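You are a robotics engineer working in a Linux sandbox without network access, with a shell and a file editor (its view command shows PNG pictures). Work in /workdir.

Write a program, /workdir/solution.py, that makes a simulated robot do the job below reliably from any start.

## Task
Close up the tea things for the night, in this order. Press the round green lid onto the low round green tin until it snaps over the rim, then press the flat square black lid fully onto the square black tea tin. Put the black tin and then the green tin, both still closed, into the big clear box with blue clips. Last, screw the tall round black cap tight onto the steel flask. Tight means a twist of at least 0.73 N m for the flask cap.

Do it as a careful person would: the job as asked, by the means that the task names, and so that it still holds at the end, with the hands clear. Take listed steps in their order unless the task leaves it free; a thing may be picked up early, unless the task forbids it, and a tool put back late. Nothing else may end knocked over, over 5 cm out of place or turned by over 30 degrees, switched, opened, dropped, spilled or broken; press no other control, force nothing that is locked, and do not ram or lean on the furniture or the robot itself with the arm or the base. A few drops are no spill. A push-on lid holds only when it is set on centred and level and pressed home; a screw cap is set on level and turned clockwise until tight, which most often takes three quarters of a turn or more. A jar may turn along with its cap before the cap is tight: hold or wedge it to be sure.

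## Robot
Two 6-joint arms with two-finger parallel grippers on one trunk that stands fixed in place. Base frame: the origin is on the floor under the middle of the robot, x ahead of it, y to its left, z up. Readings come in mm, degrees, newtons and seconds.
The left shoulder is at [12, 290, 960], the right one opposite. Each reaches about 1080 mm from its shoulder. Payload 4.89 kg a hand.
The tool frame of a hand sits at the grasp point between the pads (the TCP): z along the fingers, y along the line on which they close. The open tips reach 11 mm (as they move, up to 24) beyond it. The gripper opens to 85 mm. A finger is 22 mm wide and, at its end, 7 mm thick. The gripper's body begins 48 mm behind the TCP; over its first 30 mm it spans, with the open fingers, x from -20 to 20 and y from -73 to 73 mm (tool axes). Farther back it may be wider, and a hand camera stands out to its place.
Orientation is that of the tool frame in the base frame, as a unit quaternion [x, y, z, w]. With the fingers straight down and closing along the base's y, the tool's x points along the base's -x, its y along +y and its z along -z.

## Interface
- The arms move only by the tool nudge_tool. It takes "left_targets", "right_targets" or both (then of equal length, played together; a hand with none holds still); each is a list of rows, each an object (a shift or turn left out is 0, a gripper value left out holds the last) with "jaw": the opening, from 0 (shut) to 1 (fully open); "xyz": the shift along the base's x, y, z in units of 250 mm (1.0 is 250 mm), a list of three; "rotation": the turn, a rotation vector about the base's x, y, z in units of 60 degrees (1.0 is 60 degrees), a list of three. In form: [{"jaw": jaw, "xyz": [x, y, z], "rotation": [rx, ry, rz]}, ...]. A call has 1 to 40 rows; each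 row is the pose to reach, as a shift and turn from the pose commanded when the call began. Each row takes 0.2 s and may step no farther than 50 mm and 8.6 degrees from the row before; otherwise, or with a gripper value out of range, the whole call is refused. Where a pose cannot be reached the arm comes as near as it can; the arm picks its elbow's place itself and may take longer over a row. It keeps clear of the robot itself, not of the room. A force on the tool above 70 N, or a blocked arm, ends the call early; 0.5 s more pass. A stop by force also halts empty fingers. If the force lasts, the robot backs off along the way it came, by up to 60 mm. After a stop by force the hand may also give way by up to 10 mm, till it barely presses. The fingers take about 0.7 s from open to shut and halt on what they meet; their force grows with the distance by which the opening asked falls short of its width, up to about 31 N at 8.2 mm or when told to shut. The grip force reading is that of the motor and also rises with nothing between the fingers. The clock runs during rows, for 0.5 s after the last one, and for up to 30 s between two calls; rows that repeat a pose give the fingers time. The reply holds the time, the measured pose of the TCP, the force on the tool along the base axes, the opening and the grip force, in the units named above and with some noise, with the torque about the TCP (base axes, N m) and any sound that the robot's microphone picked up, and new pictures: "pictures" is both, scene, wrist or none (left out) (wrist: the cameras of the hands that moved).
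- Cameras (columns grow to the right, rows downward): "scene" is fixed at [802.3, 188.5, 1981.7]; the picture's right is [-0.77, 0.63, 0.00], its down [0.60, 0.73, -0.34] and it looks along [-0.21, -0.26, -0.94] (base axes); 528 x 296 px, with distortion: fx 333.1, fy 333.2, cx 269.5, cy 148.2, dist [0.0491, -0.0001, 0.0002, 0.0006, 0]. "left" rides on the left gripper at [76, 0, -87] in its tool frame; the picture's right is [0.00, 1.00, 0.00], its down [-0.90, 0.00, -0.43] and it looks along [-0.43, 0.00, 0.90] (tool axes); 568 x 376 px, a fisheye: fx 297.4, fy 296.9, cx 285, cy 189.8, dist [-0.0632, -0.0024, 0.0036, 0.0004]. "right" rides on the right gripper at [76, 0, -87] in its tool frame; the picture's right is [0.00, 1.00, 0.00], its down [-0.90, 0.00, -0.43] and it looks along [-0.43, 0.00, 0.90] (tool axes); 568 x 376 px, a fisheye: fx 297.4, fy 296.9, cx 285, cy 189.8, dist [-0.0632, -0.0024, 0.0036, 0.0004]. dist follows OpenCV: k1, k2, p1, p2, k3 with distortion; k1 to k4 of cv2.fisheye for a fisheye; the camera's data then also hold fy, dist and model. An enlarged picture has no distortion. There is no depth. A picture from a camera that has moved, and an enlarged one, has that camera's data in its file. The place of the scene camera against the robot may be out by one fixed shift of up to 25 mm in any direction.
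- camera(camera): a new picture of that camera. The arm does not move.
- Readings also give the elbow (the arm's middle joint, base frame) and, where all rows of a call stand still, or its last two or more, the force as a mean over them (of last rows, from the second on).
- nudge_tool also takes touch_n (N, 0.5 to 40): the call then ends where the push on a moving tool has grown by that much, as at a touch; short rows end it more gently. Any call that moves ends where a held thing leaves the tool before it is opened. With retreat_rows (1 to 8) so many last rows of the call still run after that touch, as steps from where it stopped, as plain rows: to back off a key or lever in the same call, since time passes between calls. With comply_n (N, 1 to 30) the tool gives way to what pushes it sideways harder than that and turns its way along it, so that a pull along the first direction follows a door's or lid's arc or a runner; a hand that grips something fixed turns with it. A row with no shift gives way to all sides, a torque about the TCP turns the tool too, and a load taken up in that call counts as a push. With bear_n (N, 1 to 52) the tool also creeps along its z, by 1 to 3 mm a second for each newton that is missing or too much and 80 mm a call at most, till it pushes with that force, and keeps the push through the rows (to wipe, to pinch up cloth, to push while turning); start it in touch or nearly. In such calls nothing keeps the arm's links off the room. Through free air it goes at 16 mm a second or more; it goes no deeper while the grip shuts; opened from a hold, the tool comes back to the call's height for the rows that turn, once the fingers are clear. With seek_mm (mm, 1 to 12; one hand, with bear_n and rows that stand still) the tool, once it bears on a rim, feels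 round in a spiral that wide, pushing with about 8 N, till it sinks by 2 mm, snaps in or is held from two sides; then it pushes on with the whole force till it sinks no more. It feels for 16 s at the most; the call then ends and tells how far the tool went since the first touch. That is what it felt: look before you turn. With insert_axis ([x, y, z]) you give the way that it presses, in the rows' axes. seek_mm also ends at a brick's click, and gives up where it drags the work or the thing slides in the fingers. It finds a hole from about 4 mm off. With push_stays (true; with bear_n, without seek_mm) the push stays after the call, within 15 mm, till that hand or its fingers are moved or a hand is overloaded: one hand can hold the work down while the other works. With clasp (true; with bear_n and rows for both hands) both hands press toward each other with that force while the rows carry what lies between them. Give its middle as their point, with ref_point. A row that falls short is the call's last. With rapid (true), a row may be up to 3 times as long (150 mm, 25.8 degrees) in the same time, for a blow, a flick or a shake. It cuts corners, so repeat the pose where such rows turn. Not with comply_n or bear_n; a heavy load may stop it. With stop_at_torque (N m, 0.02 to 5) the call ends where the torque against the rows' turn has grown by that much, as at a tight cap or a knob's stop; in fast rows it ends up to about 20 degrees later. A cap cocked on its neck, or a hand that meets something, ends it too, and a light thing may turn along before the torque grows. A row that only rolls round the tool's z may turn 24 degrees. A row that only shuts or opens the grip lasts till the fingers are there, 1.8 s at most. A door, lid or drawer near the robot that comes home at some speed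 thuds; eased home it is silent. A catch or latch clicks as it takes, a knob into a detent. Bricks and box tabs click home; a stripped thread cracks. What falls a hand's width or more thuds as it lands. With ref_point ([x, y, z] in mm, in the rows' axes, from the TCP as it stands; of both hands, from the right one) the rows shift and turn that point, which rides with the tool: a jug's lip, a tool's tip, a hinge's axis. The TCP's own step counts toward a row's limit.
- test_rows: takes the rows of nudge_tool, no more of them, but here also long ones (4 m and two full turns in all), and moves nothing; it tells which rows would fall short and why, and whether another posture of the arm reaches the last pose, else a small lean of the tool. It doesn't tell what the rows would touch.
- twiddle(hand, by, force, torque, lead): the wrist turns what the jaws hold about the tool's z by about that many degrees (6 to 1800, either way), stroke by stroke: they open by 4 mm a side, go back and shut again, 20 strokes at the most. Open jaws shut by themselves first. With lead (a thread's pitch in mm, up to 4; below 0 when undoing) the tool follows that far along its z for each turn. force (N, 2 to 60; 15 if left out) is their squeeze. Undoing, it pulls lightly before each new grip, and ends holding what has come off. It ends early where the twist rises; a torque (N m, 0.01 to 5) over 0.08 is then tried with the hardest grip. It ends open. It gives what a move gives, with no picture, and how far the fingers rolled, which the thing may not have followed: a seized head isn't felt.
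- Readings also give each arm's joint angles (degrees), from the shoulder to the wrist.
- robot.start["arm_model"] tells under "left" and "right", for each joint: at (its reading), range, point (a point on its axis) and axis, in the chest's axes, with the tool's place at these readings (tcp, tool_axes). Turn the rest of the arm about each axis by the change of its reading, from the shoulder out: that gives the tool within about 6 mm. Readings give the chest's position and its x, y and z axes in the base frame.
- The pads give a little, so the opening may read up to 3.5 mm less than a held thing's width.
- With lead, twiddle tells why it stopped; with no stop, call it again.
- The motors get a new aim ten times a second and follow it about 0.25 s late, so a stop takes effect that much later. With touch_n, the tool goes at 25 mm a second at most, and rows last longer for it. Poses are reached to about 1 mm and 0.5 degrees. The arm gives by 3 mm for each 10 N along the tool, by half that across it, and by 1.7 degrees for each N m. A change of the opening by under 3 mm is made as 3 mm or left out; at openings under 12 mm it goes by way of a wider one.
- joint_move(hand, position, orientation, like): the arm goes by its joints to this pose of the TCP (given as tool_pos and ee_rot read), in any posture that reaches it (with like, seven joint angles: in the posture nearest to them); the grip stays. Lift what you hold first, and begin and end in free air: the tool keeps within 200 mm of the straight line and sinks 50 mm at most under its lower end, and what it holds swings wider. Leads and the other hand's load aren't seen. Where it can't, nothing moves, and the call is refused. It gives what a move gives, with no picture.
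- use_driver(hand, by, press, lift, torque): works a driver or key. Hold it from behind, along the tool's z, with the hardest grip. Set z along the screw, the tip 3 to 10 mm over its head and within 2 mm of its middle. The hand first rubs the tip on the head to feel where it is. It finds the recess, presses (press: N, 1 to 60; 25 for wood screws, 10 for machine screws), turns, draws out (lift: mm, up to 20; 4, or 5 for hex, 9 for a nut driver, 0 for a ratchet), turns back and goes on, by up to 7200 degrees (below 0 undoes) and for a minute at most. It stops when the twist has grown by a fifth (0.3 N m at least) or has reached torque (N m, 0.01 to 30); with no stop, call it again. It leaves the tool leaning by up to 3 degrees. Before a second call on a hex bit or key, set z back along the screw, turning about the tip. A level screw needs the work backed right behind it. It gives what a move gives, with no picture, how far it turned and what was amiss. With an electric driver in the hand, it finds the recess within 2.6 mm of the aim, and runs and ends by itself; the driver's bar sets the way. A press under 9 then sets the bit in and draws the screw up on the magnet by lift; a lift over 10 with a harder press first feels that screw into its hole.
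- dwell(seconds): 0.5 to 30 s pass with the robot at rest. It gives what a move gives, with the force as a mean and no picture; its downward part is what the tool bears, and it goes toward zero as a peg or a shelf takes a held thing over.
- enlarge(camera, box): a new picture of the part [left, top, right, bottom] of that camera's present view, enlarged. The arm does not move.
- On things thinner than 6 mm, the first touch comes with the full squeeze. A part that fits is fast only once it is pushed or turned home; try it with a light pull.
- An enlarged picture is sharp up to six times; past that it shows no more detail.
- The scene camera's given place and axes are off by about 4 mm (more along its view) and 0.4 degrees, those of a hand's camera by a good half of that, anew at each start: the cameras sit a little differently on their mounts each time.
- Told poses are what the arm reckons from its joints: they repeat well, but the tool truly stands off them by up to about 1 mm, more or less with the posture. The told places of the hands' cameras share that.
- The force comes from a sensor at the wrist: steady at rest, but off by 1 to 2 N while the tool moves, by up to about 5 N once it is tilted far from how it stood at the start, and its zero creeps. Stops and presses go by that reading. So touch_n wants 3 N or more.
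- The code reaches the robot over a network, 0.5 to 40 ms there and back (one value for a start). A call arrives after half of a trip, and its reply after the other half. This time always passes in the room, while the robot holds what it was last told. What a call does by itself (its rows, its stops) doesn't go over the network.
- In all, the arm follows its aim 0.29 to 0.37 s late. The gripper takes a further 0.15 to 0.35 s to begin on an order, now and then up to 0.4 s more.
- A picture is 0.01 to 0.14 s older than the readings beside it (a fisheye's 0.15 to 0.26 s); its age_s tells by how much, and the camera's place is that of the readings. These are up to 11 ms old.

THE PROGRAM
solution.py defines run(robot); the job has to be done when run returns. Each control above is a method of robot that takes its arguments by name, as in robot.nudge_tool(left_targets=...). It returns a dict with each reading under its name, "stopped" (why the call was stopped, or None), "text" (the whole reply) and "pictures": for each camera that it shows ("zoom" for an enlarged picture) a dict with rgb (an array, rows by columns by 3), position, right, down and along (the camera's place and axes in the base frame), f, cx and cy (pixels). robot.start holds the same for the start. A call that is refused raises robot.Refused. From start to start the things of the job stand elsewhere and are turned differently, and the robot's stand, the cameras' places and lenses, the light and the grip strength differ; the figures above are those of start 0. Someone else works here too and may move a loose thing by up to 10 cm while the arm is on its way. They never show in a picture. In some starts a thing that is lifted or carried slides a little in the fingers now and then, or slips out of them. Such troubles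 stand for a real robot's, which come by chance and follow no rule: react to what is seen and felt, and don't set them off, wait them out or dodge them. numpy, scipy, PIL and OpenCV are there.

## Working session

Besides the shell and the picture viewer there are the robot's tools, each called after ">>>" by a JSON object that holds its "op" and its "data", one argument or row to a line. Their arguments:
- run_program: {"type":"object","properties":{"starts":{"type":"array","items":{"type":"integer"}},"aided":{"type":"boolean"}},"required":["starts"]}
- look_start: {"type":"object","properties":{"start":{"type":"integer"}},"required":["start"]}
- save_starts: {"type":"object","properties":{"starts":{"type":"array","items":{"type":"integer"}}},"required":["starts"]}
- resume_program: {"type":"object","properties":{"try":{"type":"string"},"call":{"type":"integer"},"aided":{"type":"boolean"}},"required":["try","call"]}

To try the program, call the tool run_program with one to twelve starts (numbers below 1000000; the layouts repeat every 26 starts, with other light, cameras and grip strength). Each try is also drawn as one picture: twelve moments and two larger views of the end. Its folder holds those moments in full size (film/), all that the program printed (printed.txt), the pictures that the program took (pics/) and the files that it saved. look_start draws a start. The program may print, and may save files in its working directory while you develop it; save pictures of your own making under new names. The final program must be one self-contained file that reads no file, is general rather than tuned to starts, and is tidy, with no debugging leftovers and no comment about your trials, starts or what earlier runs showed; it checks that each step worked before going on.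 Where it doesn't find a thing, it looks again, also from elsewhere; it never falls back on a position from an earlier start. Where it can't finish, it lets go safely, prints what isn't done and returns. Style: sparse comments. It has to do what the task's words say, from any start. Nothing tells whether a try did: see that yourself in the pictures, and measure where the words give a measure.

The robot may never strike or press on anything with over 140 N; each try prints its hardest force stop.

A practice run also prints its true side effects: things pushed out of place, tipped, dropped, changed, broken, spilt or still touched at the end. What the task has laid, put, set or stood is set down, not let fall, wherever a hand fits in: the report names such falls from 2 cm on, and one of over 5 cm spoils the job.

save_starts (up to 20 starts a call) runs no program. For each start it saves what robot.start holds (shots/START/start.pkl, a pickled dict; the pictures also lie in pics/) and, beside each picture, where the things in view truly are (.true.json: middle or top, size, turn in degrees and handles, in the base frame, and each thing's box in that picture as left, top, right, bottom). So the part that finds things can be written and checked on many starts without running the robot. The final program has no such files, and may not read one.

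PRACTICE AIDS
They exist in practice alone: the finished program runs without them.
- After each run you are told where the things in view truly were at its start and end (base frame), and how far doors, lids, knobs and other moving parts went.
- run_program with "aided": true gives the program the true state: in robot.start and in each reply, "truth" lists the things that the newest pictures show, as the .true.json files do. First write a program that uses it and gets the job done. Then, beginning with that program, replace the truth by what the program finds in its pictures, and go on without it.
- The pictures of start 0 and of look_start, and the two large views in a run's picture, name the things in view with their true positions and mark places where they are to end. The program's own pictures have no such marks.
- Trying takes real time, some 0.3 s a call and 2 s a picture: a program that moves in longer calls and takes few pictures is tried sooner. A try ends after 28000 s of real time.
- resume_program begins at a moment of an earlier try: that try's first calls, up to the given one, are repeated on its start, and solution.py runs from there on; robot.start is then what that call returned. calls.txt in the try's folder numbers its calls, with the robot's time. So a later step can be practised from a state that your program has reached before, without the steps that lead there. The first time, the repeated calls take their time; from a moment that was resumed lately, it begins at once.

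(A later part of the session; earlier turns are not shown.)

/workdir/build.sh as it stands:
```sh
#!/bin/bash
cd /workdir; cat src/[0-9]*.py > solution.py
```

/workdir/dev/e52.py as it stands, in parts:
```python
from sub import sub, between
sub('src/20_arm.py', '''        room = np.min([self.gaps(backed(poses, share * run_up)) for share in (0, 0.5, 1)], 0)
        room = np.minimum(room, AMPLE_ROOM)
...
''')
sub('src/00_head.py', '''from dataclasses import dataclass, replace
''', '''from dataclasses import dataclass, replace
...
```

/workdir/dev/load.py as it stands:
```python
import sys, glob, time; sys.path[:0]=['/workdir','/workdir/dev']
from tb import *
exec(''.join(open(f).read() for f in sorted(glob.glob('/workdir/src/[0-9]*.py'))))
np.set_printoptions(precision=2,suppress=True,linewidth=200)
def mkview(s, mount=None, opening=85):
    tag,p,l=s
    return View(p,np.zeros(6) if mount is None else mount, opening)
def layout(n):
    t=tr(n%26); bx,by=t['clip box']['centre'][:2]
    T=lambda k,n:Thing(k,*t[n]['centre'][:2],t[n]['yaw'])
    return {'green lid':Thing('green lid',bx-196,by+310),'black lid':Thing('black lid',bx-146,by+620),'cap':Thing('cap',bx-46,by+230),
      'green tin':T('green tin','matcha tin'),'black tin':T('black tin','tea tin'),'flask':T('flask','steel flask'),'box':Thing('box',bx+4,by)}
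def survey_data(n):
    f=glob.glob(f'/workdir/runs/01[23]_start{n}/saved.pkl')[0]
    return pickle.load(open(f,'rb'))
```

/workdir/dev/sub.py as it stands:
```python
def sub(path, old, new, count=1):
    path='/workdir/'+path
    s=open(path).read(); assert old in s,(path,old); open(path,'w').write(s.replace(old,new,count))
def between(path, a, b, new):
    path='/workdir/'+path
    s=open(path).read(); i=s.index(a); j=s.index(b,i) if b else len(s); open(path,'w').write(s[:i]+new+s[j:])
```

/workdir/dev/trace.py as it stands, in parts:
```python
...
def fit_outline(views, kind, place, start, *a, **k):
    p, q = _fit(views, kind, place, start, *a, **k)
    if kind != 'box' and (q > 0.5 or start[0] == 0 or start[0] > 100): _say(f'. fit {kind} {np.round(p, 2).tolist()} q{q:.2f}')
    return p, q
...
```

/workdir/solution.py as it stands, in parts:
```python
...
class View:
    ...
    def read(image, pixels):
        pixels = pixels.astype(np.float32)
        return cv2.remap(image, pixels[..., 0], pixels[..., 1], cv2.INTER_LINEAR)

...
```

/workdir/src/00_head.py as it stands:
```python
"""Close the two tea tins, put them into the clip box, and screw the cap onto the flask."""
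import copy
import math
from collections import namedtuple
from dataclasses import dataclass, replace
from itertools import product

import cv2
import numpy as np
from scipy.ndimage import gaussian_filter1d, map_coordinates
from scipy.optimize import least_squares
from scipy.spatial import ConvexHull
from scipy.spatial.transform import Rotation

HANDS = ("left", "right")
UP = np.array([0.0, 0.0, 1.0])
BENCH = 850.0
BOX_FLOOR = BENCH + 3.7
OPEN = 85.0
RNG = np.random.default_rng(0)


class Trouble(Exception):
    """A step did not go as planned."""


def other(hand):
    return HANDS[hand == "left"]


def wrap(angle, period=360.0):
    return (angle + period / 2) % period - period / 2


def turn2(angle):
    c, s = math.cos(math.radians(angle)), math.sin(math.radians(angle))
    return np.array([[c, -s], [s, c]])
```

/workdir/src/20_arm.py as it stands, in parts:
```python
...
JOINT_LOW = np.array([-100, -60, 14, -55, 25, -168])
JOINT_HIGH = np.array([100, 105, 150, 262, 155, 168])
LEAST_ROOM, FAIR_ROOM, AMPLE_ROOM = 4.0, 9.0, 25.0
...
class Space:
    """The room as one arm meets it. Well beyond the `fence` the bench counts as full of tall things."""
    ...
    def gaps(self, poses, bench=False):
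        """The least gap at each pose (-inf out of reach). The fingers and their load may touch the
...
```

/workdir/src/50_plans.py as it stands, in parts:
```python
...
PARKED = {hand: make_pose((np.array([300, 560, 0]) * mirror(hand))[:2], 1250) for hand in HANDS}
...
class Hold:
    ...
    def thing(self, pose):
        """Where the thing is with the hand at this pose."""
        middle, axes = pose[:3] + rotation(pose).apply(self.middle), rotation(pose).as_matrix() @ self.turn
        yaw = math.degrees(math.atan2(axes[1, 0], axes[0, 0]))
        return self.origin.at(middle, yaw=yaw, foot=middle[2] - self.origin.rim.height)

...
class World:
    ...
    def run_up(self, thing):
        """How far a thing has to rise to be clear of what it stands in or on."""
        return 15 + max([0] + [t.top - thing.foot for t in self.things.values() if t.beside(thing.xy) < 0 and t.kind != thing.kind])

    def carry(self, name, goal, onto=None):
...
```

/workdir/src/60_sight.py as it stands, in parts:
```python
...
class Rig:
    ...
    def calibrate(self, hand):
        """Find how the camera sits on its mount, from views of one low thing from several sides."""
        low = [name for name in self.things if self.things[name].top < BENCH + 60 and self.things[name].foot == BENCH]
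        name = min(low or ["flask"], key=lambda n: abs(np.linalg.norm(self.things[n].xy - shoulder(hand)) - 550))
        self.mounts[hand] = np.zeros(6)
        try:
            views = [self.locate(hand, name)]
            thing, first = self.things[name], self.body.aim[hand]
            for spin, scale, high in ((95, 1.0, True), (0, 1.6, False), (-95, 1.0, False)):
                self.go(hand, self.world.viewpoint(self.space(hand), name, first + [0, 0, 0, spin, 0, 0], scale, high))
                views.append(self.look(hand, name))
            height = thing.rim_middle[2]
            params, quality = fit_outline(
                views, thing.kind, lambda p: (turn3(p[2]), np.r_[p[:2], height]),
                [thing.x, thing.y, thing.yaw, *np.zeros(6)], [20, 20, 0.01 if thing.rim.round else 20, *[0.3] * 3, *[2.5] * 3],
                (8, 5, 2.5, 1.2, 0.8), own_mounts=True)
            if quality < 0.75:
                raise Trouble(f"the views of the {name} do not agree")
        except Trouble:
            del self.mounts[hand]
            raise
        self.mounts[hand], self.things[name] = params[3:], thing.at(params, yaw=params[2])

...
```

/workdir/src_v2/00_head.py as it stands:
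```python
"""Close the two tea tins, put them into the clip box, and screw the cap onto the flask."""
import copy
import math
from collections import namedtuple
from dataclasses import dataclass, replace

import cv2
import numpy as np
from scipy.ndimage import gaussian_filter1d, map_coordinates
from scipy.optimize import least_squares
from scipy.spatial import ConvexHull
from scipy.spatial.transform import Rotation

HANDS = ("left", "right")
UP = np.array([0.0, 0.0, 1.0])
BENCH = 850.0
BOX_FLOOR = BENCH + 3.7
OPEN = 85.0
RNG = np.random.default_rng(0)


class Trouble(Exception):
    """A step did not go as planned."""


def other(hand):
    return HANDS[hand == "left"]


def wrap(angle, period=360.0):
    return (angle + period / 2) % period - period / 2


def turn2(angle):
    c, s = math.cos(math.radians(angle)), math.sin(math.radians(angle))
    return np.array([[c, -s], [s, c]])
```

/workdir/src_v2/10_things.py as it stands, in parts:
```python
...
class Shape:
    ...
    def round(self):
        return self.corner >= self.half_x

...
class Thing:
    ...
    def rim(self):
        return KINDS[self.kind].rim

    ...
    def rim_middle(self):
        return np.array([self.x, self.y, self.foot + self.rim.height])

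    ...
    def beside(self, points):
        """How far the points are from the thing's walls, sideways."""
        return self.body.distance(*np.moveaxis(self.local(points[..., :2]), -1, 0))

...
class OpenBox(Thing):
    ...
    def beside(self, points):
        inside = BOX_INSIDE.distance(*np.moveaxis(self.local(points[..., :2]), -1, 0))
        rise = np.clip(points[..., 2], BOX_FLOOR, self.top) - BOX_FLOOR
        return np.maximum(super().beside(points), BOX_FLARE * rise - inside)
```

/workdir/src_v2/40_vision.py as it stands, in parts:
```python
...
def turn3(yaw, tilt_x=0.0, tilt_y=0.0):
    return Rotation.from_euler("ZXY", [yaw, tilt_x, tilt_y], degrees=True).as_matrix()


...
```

```bash
cd /workdir/dev; python - <<'EOF'
from sub import sub
sub('src/20_arm.py','JOINT_HIGH = np.array([100, 105, 150, 262, 155, 168])','JOINT_HIGH = np.array([100, 105, 150, 262, 144, 168])')
EOF
cat > t34.py <<'EOF'
from load import *
good,bad=pickle.load(open('reach2.pkl','rb'))
sp=Space('left',[],None,PARKED['right'])
for w in set(w for w,_ in bad):
    P=np.array([b[:6] for x,b in bad if x==w]); g=sp.gaps(P)
    print(w,len(P),'still allowed',(g>4).sum(),np.sort(g)[-4:].round())
print('min j5 of body hits',min(b[10] for w,b in bad if 'body' in w))
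for j in range(6): print(j,good[:,6+j].min().round(),good[:,6+j].max().round())
EOF
export OMP_NUM_THREADS=1; python t34.py; python mock.py 0 26 2>&1 | cut -c1-200
```

```text
the arm would meet the other arm 26 still allowed 1 [-8. -2.  0.  5.]
the arm would meet the robot's body 94 still allowed 0 [-inf -inf -inf -inf]
joint 6 at its end (1 is at the shoulder) 20 still allowed 19 [40. 40. 40. 40.]
joint 3 at its end (1 is at the shoulder) 1 still allowed 1 [40.]
min j5 of body hits 146.3030824802243
0 -89.0 67.0
1 -38.0 83.0
2 14.0 150.0
3 -4.0 262.0
4 25.0 155.0
5 -168.0 166.0
0 ok  greenlid:l0 blacklid:l0 blacktin:r24 greentin:r0 flask:l288 cap:r0 flask:l288 22.5m 8s 
1 ok  greenlid:l0 blacklid:l0 blacktin:l24 greentin:r0 flask:l223 cap:r0 flask:l223 23.7m 7s 
2 ok  greenlid:l0 blacklid:l0 blacktin:l24 greentin:r0 flask:l377 cap:r0 flask:l377 23.9m 5s 
3 ok  greenlid:l0 blacklid:l0 blacktin:l24 greentin:r0 flask:l374 cap:r0 flask:l374 24.4m 9s 
4 ok  greenlid:l0 blacklid:l0 blacktin:l0 greentin:r0 flask:l349 cap:r0 flask:l349 23.8m 8s 
5 ok  greenlid:l0 blacklid:l0 blacktin:r0 greentin:r0 flask:l335 cap:r0 flask:l335 21.9m 6s 
6 ok  greenlid:l0 blacklid:l0 blacktin:l36 greentin:r0 flask:l307 cap:r0 flask:l307 24.0m 9s 
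7 ok  greenlid:l0 blacklid:l0 blacktin:r12 greentin:r0 cap:l0 flask:r180 cap:l0 flask:r180 24.5m 9s 
8 ok  greenlid:l0 blacklid:l24 blacktin:l24 blacktin:r0 greentin:r24 flask:l286 cap:r0 flask:l286 27.9m 17s 
9 ok  greenlid:l0 blacklid:l0 blacktin:l0 greentin:r0 flask:l290 cap:r0 flask:l290 23.3m 8s 
10 ok  greenlid:l0 blacklid:l0 blacktin:l0 greentin:r0 flask:l342 cap:r0 flask:l342 23.3m 8s 
11 ok  greenlid:l0 blacklid:l0 blacktin:l24 greentin:r0 flask:l286 cap:r0 flask:l286 24.5m 10s 
12 ok  greenlid:l0 blacklid:l0 blacktin:l12 greentin:r-12 flask:l138 cap:r0 flask:l138 23.3m 8s 
13 ok  greenlid:l0 blacklid:l0 blacktin:l12 greentin:r-24 flask:l177 cap:r0 flask:l177 24.4m 9s 
14 ok  greenlid:l0 blacklid:l0 blacktin:l12 greentin:r0 flask:l138 cap:r0 flask:l138 22.8m 9s 
15 ok  greenlid:r0 blacklid:l0 blacktin:l24 greentin:r0 flask:l319 cap:r0 flask:l319 24.7m 8s 
16 ok  greenlid:l0 blacklid:l0 blacktin:l36 greentin:r0 flask:l406 cap:r0 flask:l406 26.1m 5s 
17 ok  greenlid:l0 blacklid:l0 blacktin:l12 greentin:r0 flask:l137 cap:r0 flask:l137 23.4m 6s 
18 ok  greenlid:l0 blacklid:l0 blacktin:l0 blacktin:r36 greentin:r-12 cap:l-36 flask:r41 cap:l0 flask:r41 32.5m 13s 
19 ok  greenlid:l0 blacklid:l0 blacktin:r0 greentin:r0 flask:l326 cap:r0 flask:l326 21.8m 7s 
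20 ok  greenlid:l0 blacklid:l0 blacktin:l24 greentin:r0 flask:l372 cap:r0 flask:l372 24.2m 5s 
21 ok  greenlid:l0 blacklid:l0 blacktin:l24 greentin:r0 flask:l322 cap:r0 flask:l322 24.0m 10s 
22 ok  greenlid:l0 blacklid:l0 blacktin:r24 greentin:r0 flask:l371 cap:r0 flask:l371 22.4m 6s 
23 ok  greenlid:l0 blacklid:l0 blacktin:l12 greentin:r-12 flask:l399 cap:r0 flask:l399 24.9m 6s 
24 ok  greenlid:l0 blacklid:l0 blacktin:l12 greentin:r-12 flask:l187 cap:r0 flask:l187 23.4m 8s 
25 ok  greenlid:l0 blacklid:l0 blacktin:l12 greentin:r0 flask:l308 cap:r0 flask:l308 23.9m 10s 
```

```bash
cd /workdir; ./build.sh; awk 'length>120{print FILENAME": "FNR": "length}' src/*.py; python -m pyflakes solution.py 2>&1 | head; python - <<'EOF'
import ast,re,collections
src=open('/workdir/solution.py').read(); t=ast.parse(src)
names=collections.Counter(re.findall(r'[A-Za-z_]\w*',src))
for n in ast.walk(t):
    if isinstance(n,(ast.FunctionDef,ast.ClassDef)) and names[n.name]<2 and not n.name.startswith('__'): print('unused def',n.name)
    if isinstance(n,(ast.Import,ast.ImportFrom)):
        for a in n.names:
            if names[a.asname or a.name]<2: print('unused import',a.name)
for n in t.body:
    if isinstance(n,ast.Assign):
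        for x in ast.walk(n.targets[0]):
            if isinstance(x,ast.Name) and names[x.id]<2: print('unused const',x.id)
for f in ast.walk(t):
    if isinstance(f,ast.FunctionDef):
        st={x.id for x in ast.walk(f) if isinstance(x,ast.Name) and isinstance(x.ctx,ast.Store)}|{a.arg for a in f.args.args}
        ld={x.id for x in ast.walk(f) if isinstance(x,ast.Name) and isinstance(x.ctx,ast.Load)}
        if st-ld-{'_','self'}: print(f.name,'unused',st-ld-{'_','self'})
EOF
sed -n 150,245p src/70_job.py
```

```text
src/50_plans.py: 106: 132
src/60_sight.py: 173: 127
python3.13: No module named pyflakes
unused import map_coordinates
        self.back_off(hand, 35)
        raise Trouble(f"the {COVERS[vessel]} does not go onto the {vessel}")

    def press(self, hand, name):
        """Press the middle of a thing's top with the shut fingers; gives how much higher it is than expected."""
        body, thing = self.body, self.things[name]
        options = [self.world.access(hand, presses(thing, pitch), thing, [name], near=body.aim[hand])
                   for pitch in PITCHES]
        room, pose = max(options, key=lambda option: option[0] - abs(option[1][4]))
        if room < LEAST_ROOM:
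            raise Trouble(f"the {hand} hand has no room to press on the {name}")
        self.go(hand, raised(pose, 20))
        body.jaws(hand, 0)
        body.feel(hand, -26 * UP, 4, 2.5)
        if body.pose(hand)[2] - pose[2] < 6:
            body.feel(hand, -24 * UP, 24, 1.5)
        proud = body.pose(hand)[2] - pose[2]
        self.back_off(hand, 20)
        body.jaws(hand, OPEN)
        return proud

    def approach(self, name):
        """Find a thing's exact place with a hand that gets at it; gives that hand."""
        hand = self.world.carry(name, self.things[name])[1] or "left"
        self.park(other(hand))
        self.locate(hand, name)
        return hand

    # -- the tins

    def upturned(self, lid):
        """A lid that has been handled may have fallen upside down; then the fingertips sink into it."""
        return lid in self.handled and lid in self.things and self.press(self.approach(lid), lid) < -6

    def turn_over(self, lid):
        if self.world.turnover(lid)[0] < LEAST_ROOM:
            self.move(lid, self.world.elsewhere(lid, lambda world: world.turnover(lid)[0] > LEAST_ROOM + 1))
        hand = self.world.turnover(lid)[1]
        self.park(other(hand))
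        self.locate(hand, lid)
        room, _, grip, rest = self.world.turnover(lid, [hand])
        if room < LEAST_ROOM - 2 or not self.grasp(hand, lid, grip, TURN_RISE, 4):
            raise Trouble(f"the {lid} can't be turned over")
        self.body.follow(hand, [raised(grip, 55), raised(rest, 25)], 14)
        self.body.feel(hand, -25 * UP, 3, 2.0)
        self.let_go(hand)
        self.back_off(hand, TURN_RISE)

    def close_tin(self, tin):
        lid, snaps = COVERS[tin], self.body.snaps
        for _ in range(3):
            if self.upturned(lid):
                self.turn_over(lid)
                continue
            if lid in self.things:
                hand = self.lay_lid(tin)
                self.locate(hand, tin, raised(self.body.aim[hand], 40))
            else:
                hand = self.approach(tin)
            proud = self.press(hand, tin)
            if abs(proud) <= (6 if self.body.snaps > snaps else 3):
                self.loose.discard(lid)
                return
            self.take_lid_off(tin, max(proud, 0))
        raise Trouble(f"the {lid} does not go home")

    def take_lid_off(self, tin, proud):
        """Lay a lid that sits crooked back on the bench, where it comes to lie level."""
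        lid, self.things[tin] = COVERS[tin], replace(self.things[tin], kind=tin)
        home = seat(self.things[tin], lid)
        self.things[lid] = replace(home, foot=home.foot + proud)
        self.move(lid, self.world.elsewhere(lid, lambda world: world.carry(lid, home, tin)[0] >= 2 * FAIR_ROOM))

    def lay_lid(self, tin):
        """Set a tin's lid on it and push it down; gives the hand that did."""
        lid, snaps = COVERS[tin], self.body.snaps
        hand = self.fetch(lid, seat(self.things[tin], lid), tin)
        self.set_on(hand, tin, 5, self.body.aim[hand])
        if self.body.snaps == snaps:
            self.body.feel(hand, -10 * UP, 10, 1.2)
        self.leave(hand)
        self.things[tin] = closed(self.things[tin])
        del self.things[lid]
        return hand

    def stow_tin(self, tin):
        if self.floor is None:
            hand = min(HANDS, key=lambda h: np.linalg.norm(self.things["box"].xy - shoulder(h)))
            self.park(other(hand))
            self.study_box(hand)
        place = self.world.box_spot(tin, self.floor)
        hand = self.fetch(tin, self.world.in_box(tin, place))
        goal = self.world.in_box(tin, place)
        pose = self.access(hand, self.holds[hand].placings(goal), goal, [], self.body.aim[hand])
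        self.go(hand, raised(pose, self.world.run_up(goal) + 30))
        self.follow_box(self.look(hand, "box"))
```

```bash
cd /workdir/dev; python - <<'EOF'
from sub import sub
sub('src/00_head.py','gaussian_filter1d, map_coordinates','gaussian_filter1d')
sub('src/50_plans.py','''        return 15 + max([0] + [t.top - thing.foot for t in self.things.values() if t.beside(thing.xy) < 0 and t.kind != thing.kind])
''','''        around = [t for t in self.things.values() if t.beside(thing.xy) < 0 and t.kind != thing.kind]
        return 15 + max([0] + [t.top - thing.foot for t in around])
''')
sub('src/60_sight.py','''            height = thing.rim_middle[2]
            params, quality = fit_outline(
                views, thing.kind, lambda p: (turn3(p[2]), np.r_[p[:2], height]),
                [thing.x, thing.y, thing.yaw, *np.zeros(6)], [20, 20, 0.01 if thing.rim.round else 20, *[0.3] * 3, *[2.5] * 3],
                (8, 5, 2.5, 1.2, 0.8), own_mounts=True)
''','''            start, height = [thing.x, thing.y, thing.yaw, *np.zeros(6)], thing.rim_middle[2]
            spread = [20, 20, 0.01 if thing.rim.round else 20, *[0.3] * 3, *[2.5] * 3]
            params, quality = fit_outline(views, thing.kind, lambda p: (turn3(p[2]), np.r_[p[:2], height]),
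                                          start, spread, (8, 5, 2.5, 1.2, 0.8), own_mounts=True)
''')
EOF
cd ..; grep -H -E "left the tool|thud" runs/*/trace.txt | grep -v Trouble | sed 's/  */ /g; s/runs.//; s/.trace.txt//' | cut -c1-190; echo; grep -H SLID runs/*/trace.txt | sed 's/  */ /g; s/runs.//; s/.trace.txt//' | awk '{gsub(/[\[\],]/," "); if ($(NF-2)>5) print}' | cut -c1-120; echo; grep -c "carry_flask *-> False" runs/*/trace.txt | grep -v ":0"; ./devbuild.sh
```

```text
019_start0: 126.1 #59 . left [653.4, 267.3, 986.8, -1.3, 12.2, 0.1] w40.8 g2.2 F[-0.3, 0.0, -0.8] Mz-0.03 row 6 (left hand): the held thing left the tool
021_start62: 85.0 #34 . left [407.2, 25.1, 985.9, -27.7, 12.2, -0.4] w34.3 g1.9 F[-0.2, 0.0, -0.1] Mz0.02 thud row 7 (left hand): the held thing left the tool
025_start1: 93.0 #37 . left [504.5, 9.5, 919.6, -0.1, 3.7, -0.1] w48.6 g2.4 F[-0.4, -0.3, 0.1] Mz-0.02 row 25 (left hand): the held thing left the tool
025_start1:harness: the left arm was stopped in row 25 (left hand): the held thing left the tool; the commanded pose is now the measured one

025_start1: 355.2 #151 SLID black lid  0.0  0.0  10.1  tilt 0.0
027_start12: 323.1 #156 SLID green lid  0.0  0.0  6.0  tilt 0.0
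027_start25: 277.4 #140 SLID green lid  0.0  -0.0  7.0  tilt 0.0

runs/019_start13/trace.txt:1
runs/020_start5/trace.txt:3
runs/021_start0/trace.txt:1
runs/021_start54/trace.txt:1
runs/022_start25/trace.txt:1
runs/023_start102/trace.txt:1
runs/023_start105/trace.txt:1
runs/023_start106/trace.txt:1
runs/023_start110/trace.txt:1
```

>>> {"op": "run_program", "data": {
  "starts": [112,113,114,115,116,117,118,119,120,121,122,123]
}}

```text
start 112: the program ran to its end; ended at 681 s after 334 calls; force stops 0; side effects: none; picture: runs/031_start112/film.png
truly, at the start (base frame, mm): matcha tin middle [837.0, 194.0, 872.0], turned 107.0 degrees; tea tin middle [944.0, 92.0, 906.0], turned -71.0 degrees; clip box middle [796.0, -350.0, 900.0], turned -90.0 degrees; steel flask middle [928.0, -121.0, 990.0], turned -121.0 degrees; matcha tin lid middle [600.0, -40.0, 856.0], turned -90.0 degrees
truly, at the end (base frame, mm): matcha tin middle [801.0, -373.0, 883.0], turned -73.0 degrees; tea tin middle [711.0, -305.0, 910.0], turned 0.0 degrees; clip box middle [796.0, -350.0, 900.0], turned -90.0 degrees; steel flask middle [931.0, -124.0, 990.0], turned -127.0 degrees
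truly, parts that move: left box clip turns from 0 (shut) to 198 (open) degrees: 196.7 at the start, 196.7 to 196.7 on the way, 196.7 at the end; middle bench drawer slides from 0 (shut) to 340 (open) mm: 0 at the start, 0 to 0 on the way, 0 at the end; left bench drawer slides from 0 (shut) to 340 (open) mm: 0 at the start, 0 to 0 on the way, 0 at the end; right box clip turns from 0 (shut) to 198 (open) degrees: 196.7 at the start, 196.7 to 196.7 on the way, 196.7 at the end
[681s #334] Done.
[681s #334] cpu 38s pictures 43

start 113: the program ran to its end; ended at 511 s after 251 calls; force stops 0; side effects: none; picture: runs/031_start113/film.png
truly, at the start (base frame, mm): matcha tin middle [590.0, 214.0, 872.0], turned 123.0 degrees; tea tin middle [857.0, 186.0, 906.0], turned -143.0 degrees; clip box middle [596.0, -300.0, 900.0], turned -90.0 degrees; steel flask middle [885.0, 27.0, 990.0], turned -24.0 degrees; lid middle [450.0, 320.0, 859.0], turned -90.0 degrees; matcha tin lid middle [400.0, 10.0, 856.0], turned -90.0 degrees; left box clip middle [600.0, -187.0, 922.0], turned to 196.7 degrees (shut 0.0, open 198.0); flask cap middle [550.0, -70.0, 873.0], turned -90.0 degrees
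truly, at the end (base frame, mm): matcha tin middle [605.0, -325.0, 883.0], turned -176.0 degrees; tea tin middle [512.0, -256.0, 910.0], turned -90.0 degrees; clip box middle [596.0, -300.0, 900.0], turned -90.0 degrees; steel flask middle [884.0, 27.0, 990.0], turned -29.0 degrees
truly, parts that move: left box clip turns from 0 (shut) to 198 (open) degrees: 196.7 at the start, 196.7 to 196.7 on the way, 196.7 at the end; right box clip turns from 0 (shut) to 198 (open) degrees: 196.7 at the start, 196.7 to 196.7 on the way, 196.7 at the end; middle bench drawer slides from 0 (shut) to 340 (open) mm: 0 at the start, 0 to 0 on the way, 0 at the end
[511s #251] Done.
[511s #251] cpu 27s pictures 39

start 114: the program ran to its end; ended at 626 s after 315 calls; force stops 0; side effects: none; picture: runs/031_start114/film.png
truly, at the start (base frame, mm): matcha tin middle [574.0, 307.0, 872.0], turned 0.0 degrees; tea tin middle [603.0, 217.0, 906.0], turned 6.0 degrees; clip box middle [596.0, -300.0, 900.0], turned -90.0 degrees; steel flask middle [935.0, 11.0, 990.0], turned 47.0 degrees; left box clip middle [600.0, -187.0, 922.0], turned to 196.7 degrees (shut 0.0, open 198.0)
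truly, at the end (base frame, mm): matcha tin middle [604.0, -326.0, 883.0], turned 60.0 degrees; tea tin middle [514.0, -255.0, 910.0], turned 89.0 degrees; clip box middle [596.0, -300.0, 900.0], turned -90.0 degrees; steel flask middle [936.0, 9.0, 990.0], turned 30.0 degrees; whisk tube lid middle [450.0, 850.0, 949.0], turned -90.0 degrees
truly, parts that move: left box clip turns from 0 (shut) to 198 (open) degrees: 196.7 at the start, 196.7 to 196.7 on the way, 196.7 at the end; right box clip turns from 0 (shut) to 198 (open) degrees: 196.7 at the start, 196.7 to 196.7 on the way, 196.7 at the end
[88s #37] Trouble: the left arm was stopped in row 7 (left hand): the held thing left the tool; the commanded pose is now the measured one.
[626s #315] Done.
[626s #315] cpu 36s pictures 47

start 115: the program ran to its end; ended at 592 s after 302 calls; force stops 0; side effects: none; picture: runs/031_start115/film.png
truly, at the start (base frame, mm): matcha tin middle [505.0, 297.0, 872.0], turned -8.0 degrees; tea tin middle [881.0, 481.0, 906.0], turned 44.0 degrees; clip box middle [796.0, -250.0, 900.0], turned -90.0 degrees; steel flask middle [873.0, 194.0, 990.0], turned -42.0 degrees
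truly, at the end (base frame, mm): matcha tin middle [804.0, -274.0, 883.0], turned 52.0 degrees; tea tin middle [711.0, -206.0, 910.0], turned -90.0 degrees; clip box middle [796.0, -250.0, 900.0], turned -90.0 degrees; steel flask middle [878.0, 192.0, 990.0], turned -53.0 degrees
truly, parts that move: left box clip turns from 0 (shut) to 198 (open) degrees: 196.7 at the start, 196.7 to 196.7 on the way, 196.7 at the end; right box clip turns from 0 (shut) to 198 (open) degrees: 196.7 at the start, 196.7 to 196.7 on the way, 196.7 at the end; middle bench drawer slides from 0 (shut) to 340 (open) mm: 0 at the start, 0 to 0 on the way, 0 at the end; left bench drawer slides from 0 (shut) to 340 (open) mm: 0 at the start, 0 to 0 on the way, 0 at the end
[592s #302] Done.
[592s #302] cpu 32s pictures 46

start 116: the program ran to its end; ended at 487 s after 233 calls; force stops 0; side effects: none; picture: runs/031_start116/film.png
truly, at the start (base frame, mm): matcha tin middle [491.0, 392.0, 872.0], turned 97.0 degrees; tea tin middle [861.0, 323.0, 906.0], turned 145.0 degrees; clip box middle [746.0, -200.0, 900.0], turned -90.0 degrees; steel flask middle [710.0, 145.0, 990.0], turned -98.0 degrees; matcha tin lid middle [550.0, 110.0, 856.0], turned -90.0 degrees
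truly, at the end (base frame, mm): matcha tin middle [758.0, -225.0, 883.0], turned -83.0 degrees; tea tin middle [664.0, -154.0, 910.0], turned 90.0 degrees; clip box middle [746.0, -200.0, 900.0], turned -90.0 degrees; steel flask middle [710.0, 145.0, 990.0], turned -98.0 degrees
truly, parts that move: right box clip turns from 0 (shut) to 198 (open) degrees: 196.7 at the start, 196.7 to 196.7 on the way, 196.7 at the end; left box clip turns from 0 (shut) to 198 (open) degrees: 196.7 at the start, 196.7 to 196.7 on the way, 196.7 at the end; middle bench drawer slides from 0 (shut) to 340 (open) mm: 0 at the start, 0 to 0 on the way, 0 at the end; left bench drawer slides from 0 (shut) to 340 (open) mm: 0 at the start, 0 to 0 on the way, 0 at the end
[487s #233] Done.
[487s #233] cpu 29s pictures 39

start 117: the program ran to its end; ended at 492 s after 234 calls; force stops 0; side effects: none; picture: runs/031_start117/film.png
truly, at the start (base frame, mm): matcha tin middle [494.0, 424.0, 872.0], turned -113.0 degrees; tea tin middle [811.0, 297.0, 906.0], turned -73.0 degrees; clip box middle [746.0, -250.0, 900.0], turned -90.0 degrees; steel flask middle [743.0, 185.0, 990.0], turned 64.0 degrees; matcha tin lid middle [550.0, 60.0, 856.0], turned -90.0 degrees
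truly, at the end (base frame, mm): matcha tin middle [755.0, -274.0, 883.0], turned 83.0 degrees; tea tin middle [662.0, -204.0, 910.0], turned -90.0 degrees; clip box middle [746.0, -250.0, 900.0], turned -90.0 degrees; steel flask middle [747.0, 184.0, 990.0], turned 67.0 degrees
truly, parts that move: left box clip turns from 0 (shut) to 198 (open) degrees: 196.7 at the start, 196.7 to 196.7 on the way, 196.7 at the end; right box clip turns from 0 (shut) to 198 (open) degrees: 196.7 at the start, 196.7 to 196.7 on the way, 196.7 at the end; middle bench drawer slides from 0 (shut) to 340 (open) mm: 0 at the start, 0 to 0 on the way, 0 at the end; left bench drawer slides from 0 (shut) to 340 (open) mm: 0 at the start, 0 to 0 on the way, 0 at the end
[492s #234] Done.
[492s #234] cpu 31s pictures 39

start 118: the program ran to its end; ended at 475 s after 229 calls; force stops 0; side effects: none; picture: runs/031_start118/film.png
truly, at the start (base frame, mm): matcha tin middle [434.0, 247.0, 872.0], turned 174.0 degrees; tea tin middle [848.0, 342.0, 906.0], turned -10.0 degrees; clip box middle [696.0, -250.0, 900.0], turned -90.0 degrees; steel flask middle [643.0, 230.0, 990.0], turned -151.0 degrees
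truly, at the end (base frame, mm): matcha tin middle [705.0, -273.0, 883.0], turned -126.0 degrees; tea tin middle [612.0, -204.0, 910.0], turned -89.0 degrees; clip box middle [696.0, -250.0, 900.0], turned -90.0 degrees; steel flask middle [644.0, 230.0, 990.0], turned -151.0 degrees
truly, parts that move: left box clip turns from 0 (shut) to 198 (open) degrees: 196.7 at the start, 196.7 to 196.7 on the way, 196.7 at the end; right box clip turns from 0 (shut) to 198 (open) degrees: 196.7 at the start, 196.7 to 196.7 on the way, 196.7 at the end; middle bench drawer slides from 0 (shut) to 340 (open) mm: 0 at the start, 0 to 0 on the way, 0 at the end; left bench drawer slides from 0 (shut) to 340 (open) mm: 0 at the start, 0 to 0 on the way, 0 at the end
[475s #229] Done.
[475s #229] cpu 29s pictures 39

start 119: the program ran to its end; ended at 540 s after 272 calls; force stops 0; side effects: none; picture: runs/031_start119/film.png
truly, at the start (base frame, mm): matcha tin middle [511.0, -132.0, 872.0], turned 4.0 degrees; tea tin middle [659.0, 338.0, 906.0], turned -6.0 degrees; clip box middle [646.0, -350.0, 900.0], turned -90.0 degrees; steel flask middle [979.0, 9.0, 990.0], turned 44.0 degrees; left box clip middle [650.0, -237.0, 922.0], turned to 196.7 degrees (shut 0.0, open 198.0); flask cap middle [600.0, -120.0, 873.0], turned -90.0 degrees; china spoon middle [578.0, -386.0, 859.0], turned 178.0 degrees; right box clip middle [650.0, -464.0, 922.0], turned to 196.7 degrees (shut 0.0, open 198.0); paper-wrapped straw middle [672.0, -349.0, 857.0], turned 0.0 degrees; black straw middle [697.0, -352.0, 864.0], turned -52.0 degrees; matcha tin lid middle [450.0, -40.0, 856.0], turned -90.0 degrees; black straw middle [683.0, -363.0, 857.0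], turned 2.0 degrees; black straw middle [710.0, -350.0, 864.0], turned -51.0 degrees; lid middle [500.0, 270.0, 859.0], turned -90.0 degrees; paper-wrapped straw middle [675.0, -393.0, 857.0], turned 11.0 degrees; black straw middle [719.0, -343.0, 864.0], turned -50.0 degrees
truly, at the end (base frame, mm): matcha tin middle [654.0, -373.0, 883.0], turned 79.0 degrees; tea tin middle [563.0, -305.0, 910.0], turned -90.0 degrees; clip box middle [646.0, -350.0, 900.0], turned -90.0 degrees; steel flask middle [978.0, 9.0, 990.0], turned 30.0 degrees
truly, parts that move: left box clip turns from 0 (shut) to 198 (open) degrees: 196.7 at the start, 196.7 to 196.7 on the way, 196.7 at the end; right box clip turns from 0 (shut) to 198 (open) degrees: 196.7 at the start, 196.7 to 196.7 on the way, 196.7 at the end; middle bench drawer slides from 0 (shut) to 340 (open) mm: 0 at the start, 0 to 0 on the way, 0 at the end
[540s #272] Done.
[540s #272] cpu 28s pictures 39

start 120: the program ran to its end; ended at 574 s after 283 calls; force stops 0; side effects: none; picture: runs/031_start120/film.png
truly, at the start (base frame, mm): matcha tin middle [787.0, 94.0, 872.0], turned 140.0 degrees; tea tin middle [887.0, 256.0, 906.0], turned 37.0 degrees; clip box middle [796.0, -300.0, 900.0], turned -90.0 degrees; steel flask middle [1005.0, 234.0, 990.0], turned 89.0 degrees; lid middle [650.0, 320.0, 859.0], turned -90.0 degrees
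truly, at the end (base frame, mm): matcha tin middle [807.0, -325.0, 883.0], turned -115.0 degrees; tea tin middle [712.0, -253.0, 910.0], turned -89.0 degrees; clip box middle [796.0, -300.0, 900.0], turned -90.0 degrees; steel flask middle [1005.0, 234.0, 990.0], turned 89.0 degrees
truly, parts that move: left box clip turns from 0 (shut) to 198 (open) degrees: 196.7 at the start, 196.7 to 196.7 on the way, 196.7 at the end; right box clip turns from 0 (shut) to 198 (open) degrees: 196.7 at the start, 196.7 to 196.7 on the way, 196.7 at the end; middle bench drawer slides from 0 (shut) to 340 (open) mm: 0 at the start, 0 to 0 on the way, 0 at the end; left bench drawer slides from 0 (shut) to 340 (open) mm: 0 at the start, 0 to 0 on the way, 0 at the end
[574s #283] Done.
[574s #283] cpu 27s pictures 39

start 121: the program ran to its end; ended at 484 s after 233 calls; force stops 0; side effects: none; picture: runs/031_start121/film.png
truly, at the start (base frame, mm): matcha tin middle [369.0, 146.0, 872.0], turned -10.0 degrees; tea tin middle [788.0, 303.0, 906.0], turned 144.0 degrees; clip box middle [546.0, -350.0, 900.0], turned -90.0 degrees; steel flask middle [817.0, -177.0, 990.0], turned 137.0 degrees; lid middle [400.0, 270.0, 859.0], turned -90.0 degrees; left box clip middle [550.0, -236.0, 922.0], turned to 196.7 degrees (shut 0.0, open 198.0)
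truly, at the end (base frame, mm): matcha tin middle [553.0, -374.0, 883.0], turned 50.0 degrees; tea tin middle [462.0, -304.0, 910.0], turned 90.0 degrees; clip box middle [546.0, -350.0, 900.0], turned -90.0 degrees; steel flask middle [818.0, -177.0, 990.0], turned 135.0 degrees; whisk tube lid middle [400.0, 800.0, 949.0], turned -90.0 degrees; lid middle [462.0, -304.0, 962.0], turned 180.0 degrees; right box clip middle [550.0, -463.0, 922.0], turned to 196.7 degrees (shut 0.0, open 198.0); bamboo whisk middle [400.0, 800.0, 902.0], turned -90.0 degrees; whisk tube middle [400.0, 800.0, 901.0], turned -90.0 degrees
truly, parts that move: left box clip turns from 0 (shut) to 198 (open) degrees: 196.7 at the start, 196.7 to 196.7 on the way, 196.7 at the end; right box clip turns from 0 (shut) to 198 (open) degrees: 196.7 at the start, 196.7 to 196.7 on the way, 196.7 at the end
[484s #233] Done.
[484s #233] cpu 26s pictures 39

start 122: the program ran to its end; ended at 653 s after 308 calls; force stops 0; side effects: none; picture: runs/031_start122/film.png
truly, at the start (base frame, mm): matcha tin middle [660.0, 200.0, 872.0], turned 108.0 degrees; tea tin middle [861.0, 120.0, 906.0], turned -66.0 degrees; clip box middle [846.0, -300.0, 900.0], turned -90.0 degrees; steel flask middle [755.0, 59.0, 990.0], turned -8.0 degrees
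truly, at the end (base frame, mm): matcha tin middle [857.0, -326.0, 883.0], turned -57.0 degrees; tea tin middle [762.0, -255.0, 910.0], turned 0.0 degrees; clip box middle [846.0, -300.0, 900.0], turned -90.0 degrees; steel flask middle [754.0, 59.0, 990.0], turned -7.0 degrees
truly, parts that move: left box clip turns from 0 (shut) to 198 (open) degrees: 196.7 at the start, 196.7 to 196.7 on the way, 196.7 at the end; middle bench drawer slides from 0 (shut) to 340 (open) mm: 0 at the start, 0 to 0 on the way, 0 at the end; left bench drawer slides from 0 (shut) to 340 (open) mm: 0 at the start, 0 to 0 on the way, 0 at the end; right box clip turns from 0 (shut) to 198 (open) degrees: 196.7 at the start, 196.7 to 196.7 on the way, 196.7 at the end
[160s #80] Trouble: nudge_tool was refused: row 1 steps farther than a row can; nothing moved.
[652s #307] Done.
[652s #307] cpu 38s pictures 54

start 123: the program ran to its end; ended at 821 s after 411 calls; force stops 0; side effects: flask was pushed out of place; picture: runs/031_start123/film.png
truly, at the start (base frame, mm): matcha tin middle [527.0, 101.0, 872.0], turned -3.0 degrees; tea tin middle [629.0, 108.0, 906.0], turned -60.0 degrees; clip box middle [646.0, -350.0, 900.0], turned -90.0 degrees; steel flask middle [983.0, -21.0, 990.0], turned -59.0 degrees; matcha tin lid middle [450.0, -40.0, 856.0], turned -90.0 degrees
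truly, at the end (base frame, mm): matcha tin middle [657.0, -375.0, 883.0], turned -107.0 degrees; tea tin middle [560.0, -305.0, 910.0], turned 0.0 degrees; clip box middle [646.0, -351.0, 900.0], turned -90.0 degrees; steel flask middle [662.0, 20.0, 990.0], turned -67.0 degrees; whisk tube lid middle [500.0, 800.0, 949.0], turned -90.0 degrees
truly, parts that move: left box clip turns from 0 (shut) to 198 (open) degrees: 196.7 at the start, 196.7 to 198 on the way, 198 at the end; right box clip turns from 0 (shut) to 198 (open) degrees: 196.7 at the start, 196.7 to 196.7 on the way, 196.7 at the end; middle bench drawer slides from 0 (shut) to 340 (open) mm: 0 at the start, 0 to 0 on the way, 0 at the end; left bench drawer slides from 0 (shut) to 340 (open) mm: 0 at the start, 0 to 0 on the way, 0 at the end
[411s #195] Trouble: the right arm was stopped in row 15 (right hand): the held thing left the tool; the commanded pose is now the measured one.
[590s #292] Trouble: the cap does not go onto the flask.
[779s #396] Trouble: the cap does not go onto the flask.
[821s #411] Not done: screwing the cap onto the flask, putting the flask back.
[821s #411] cpu 47s pictures 79
```

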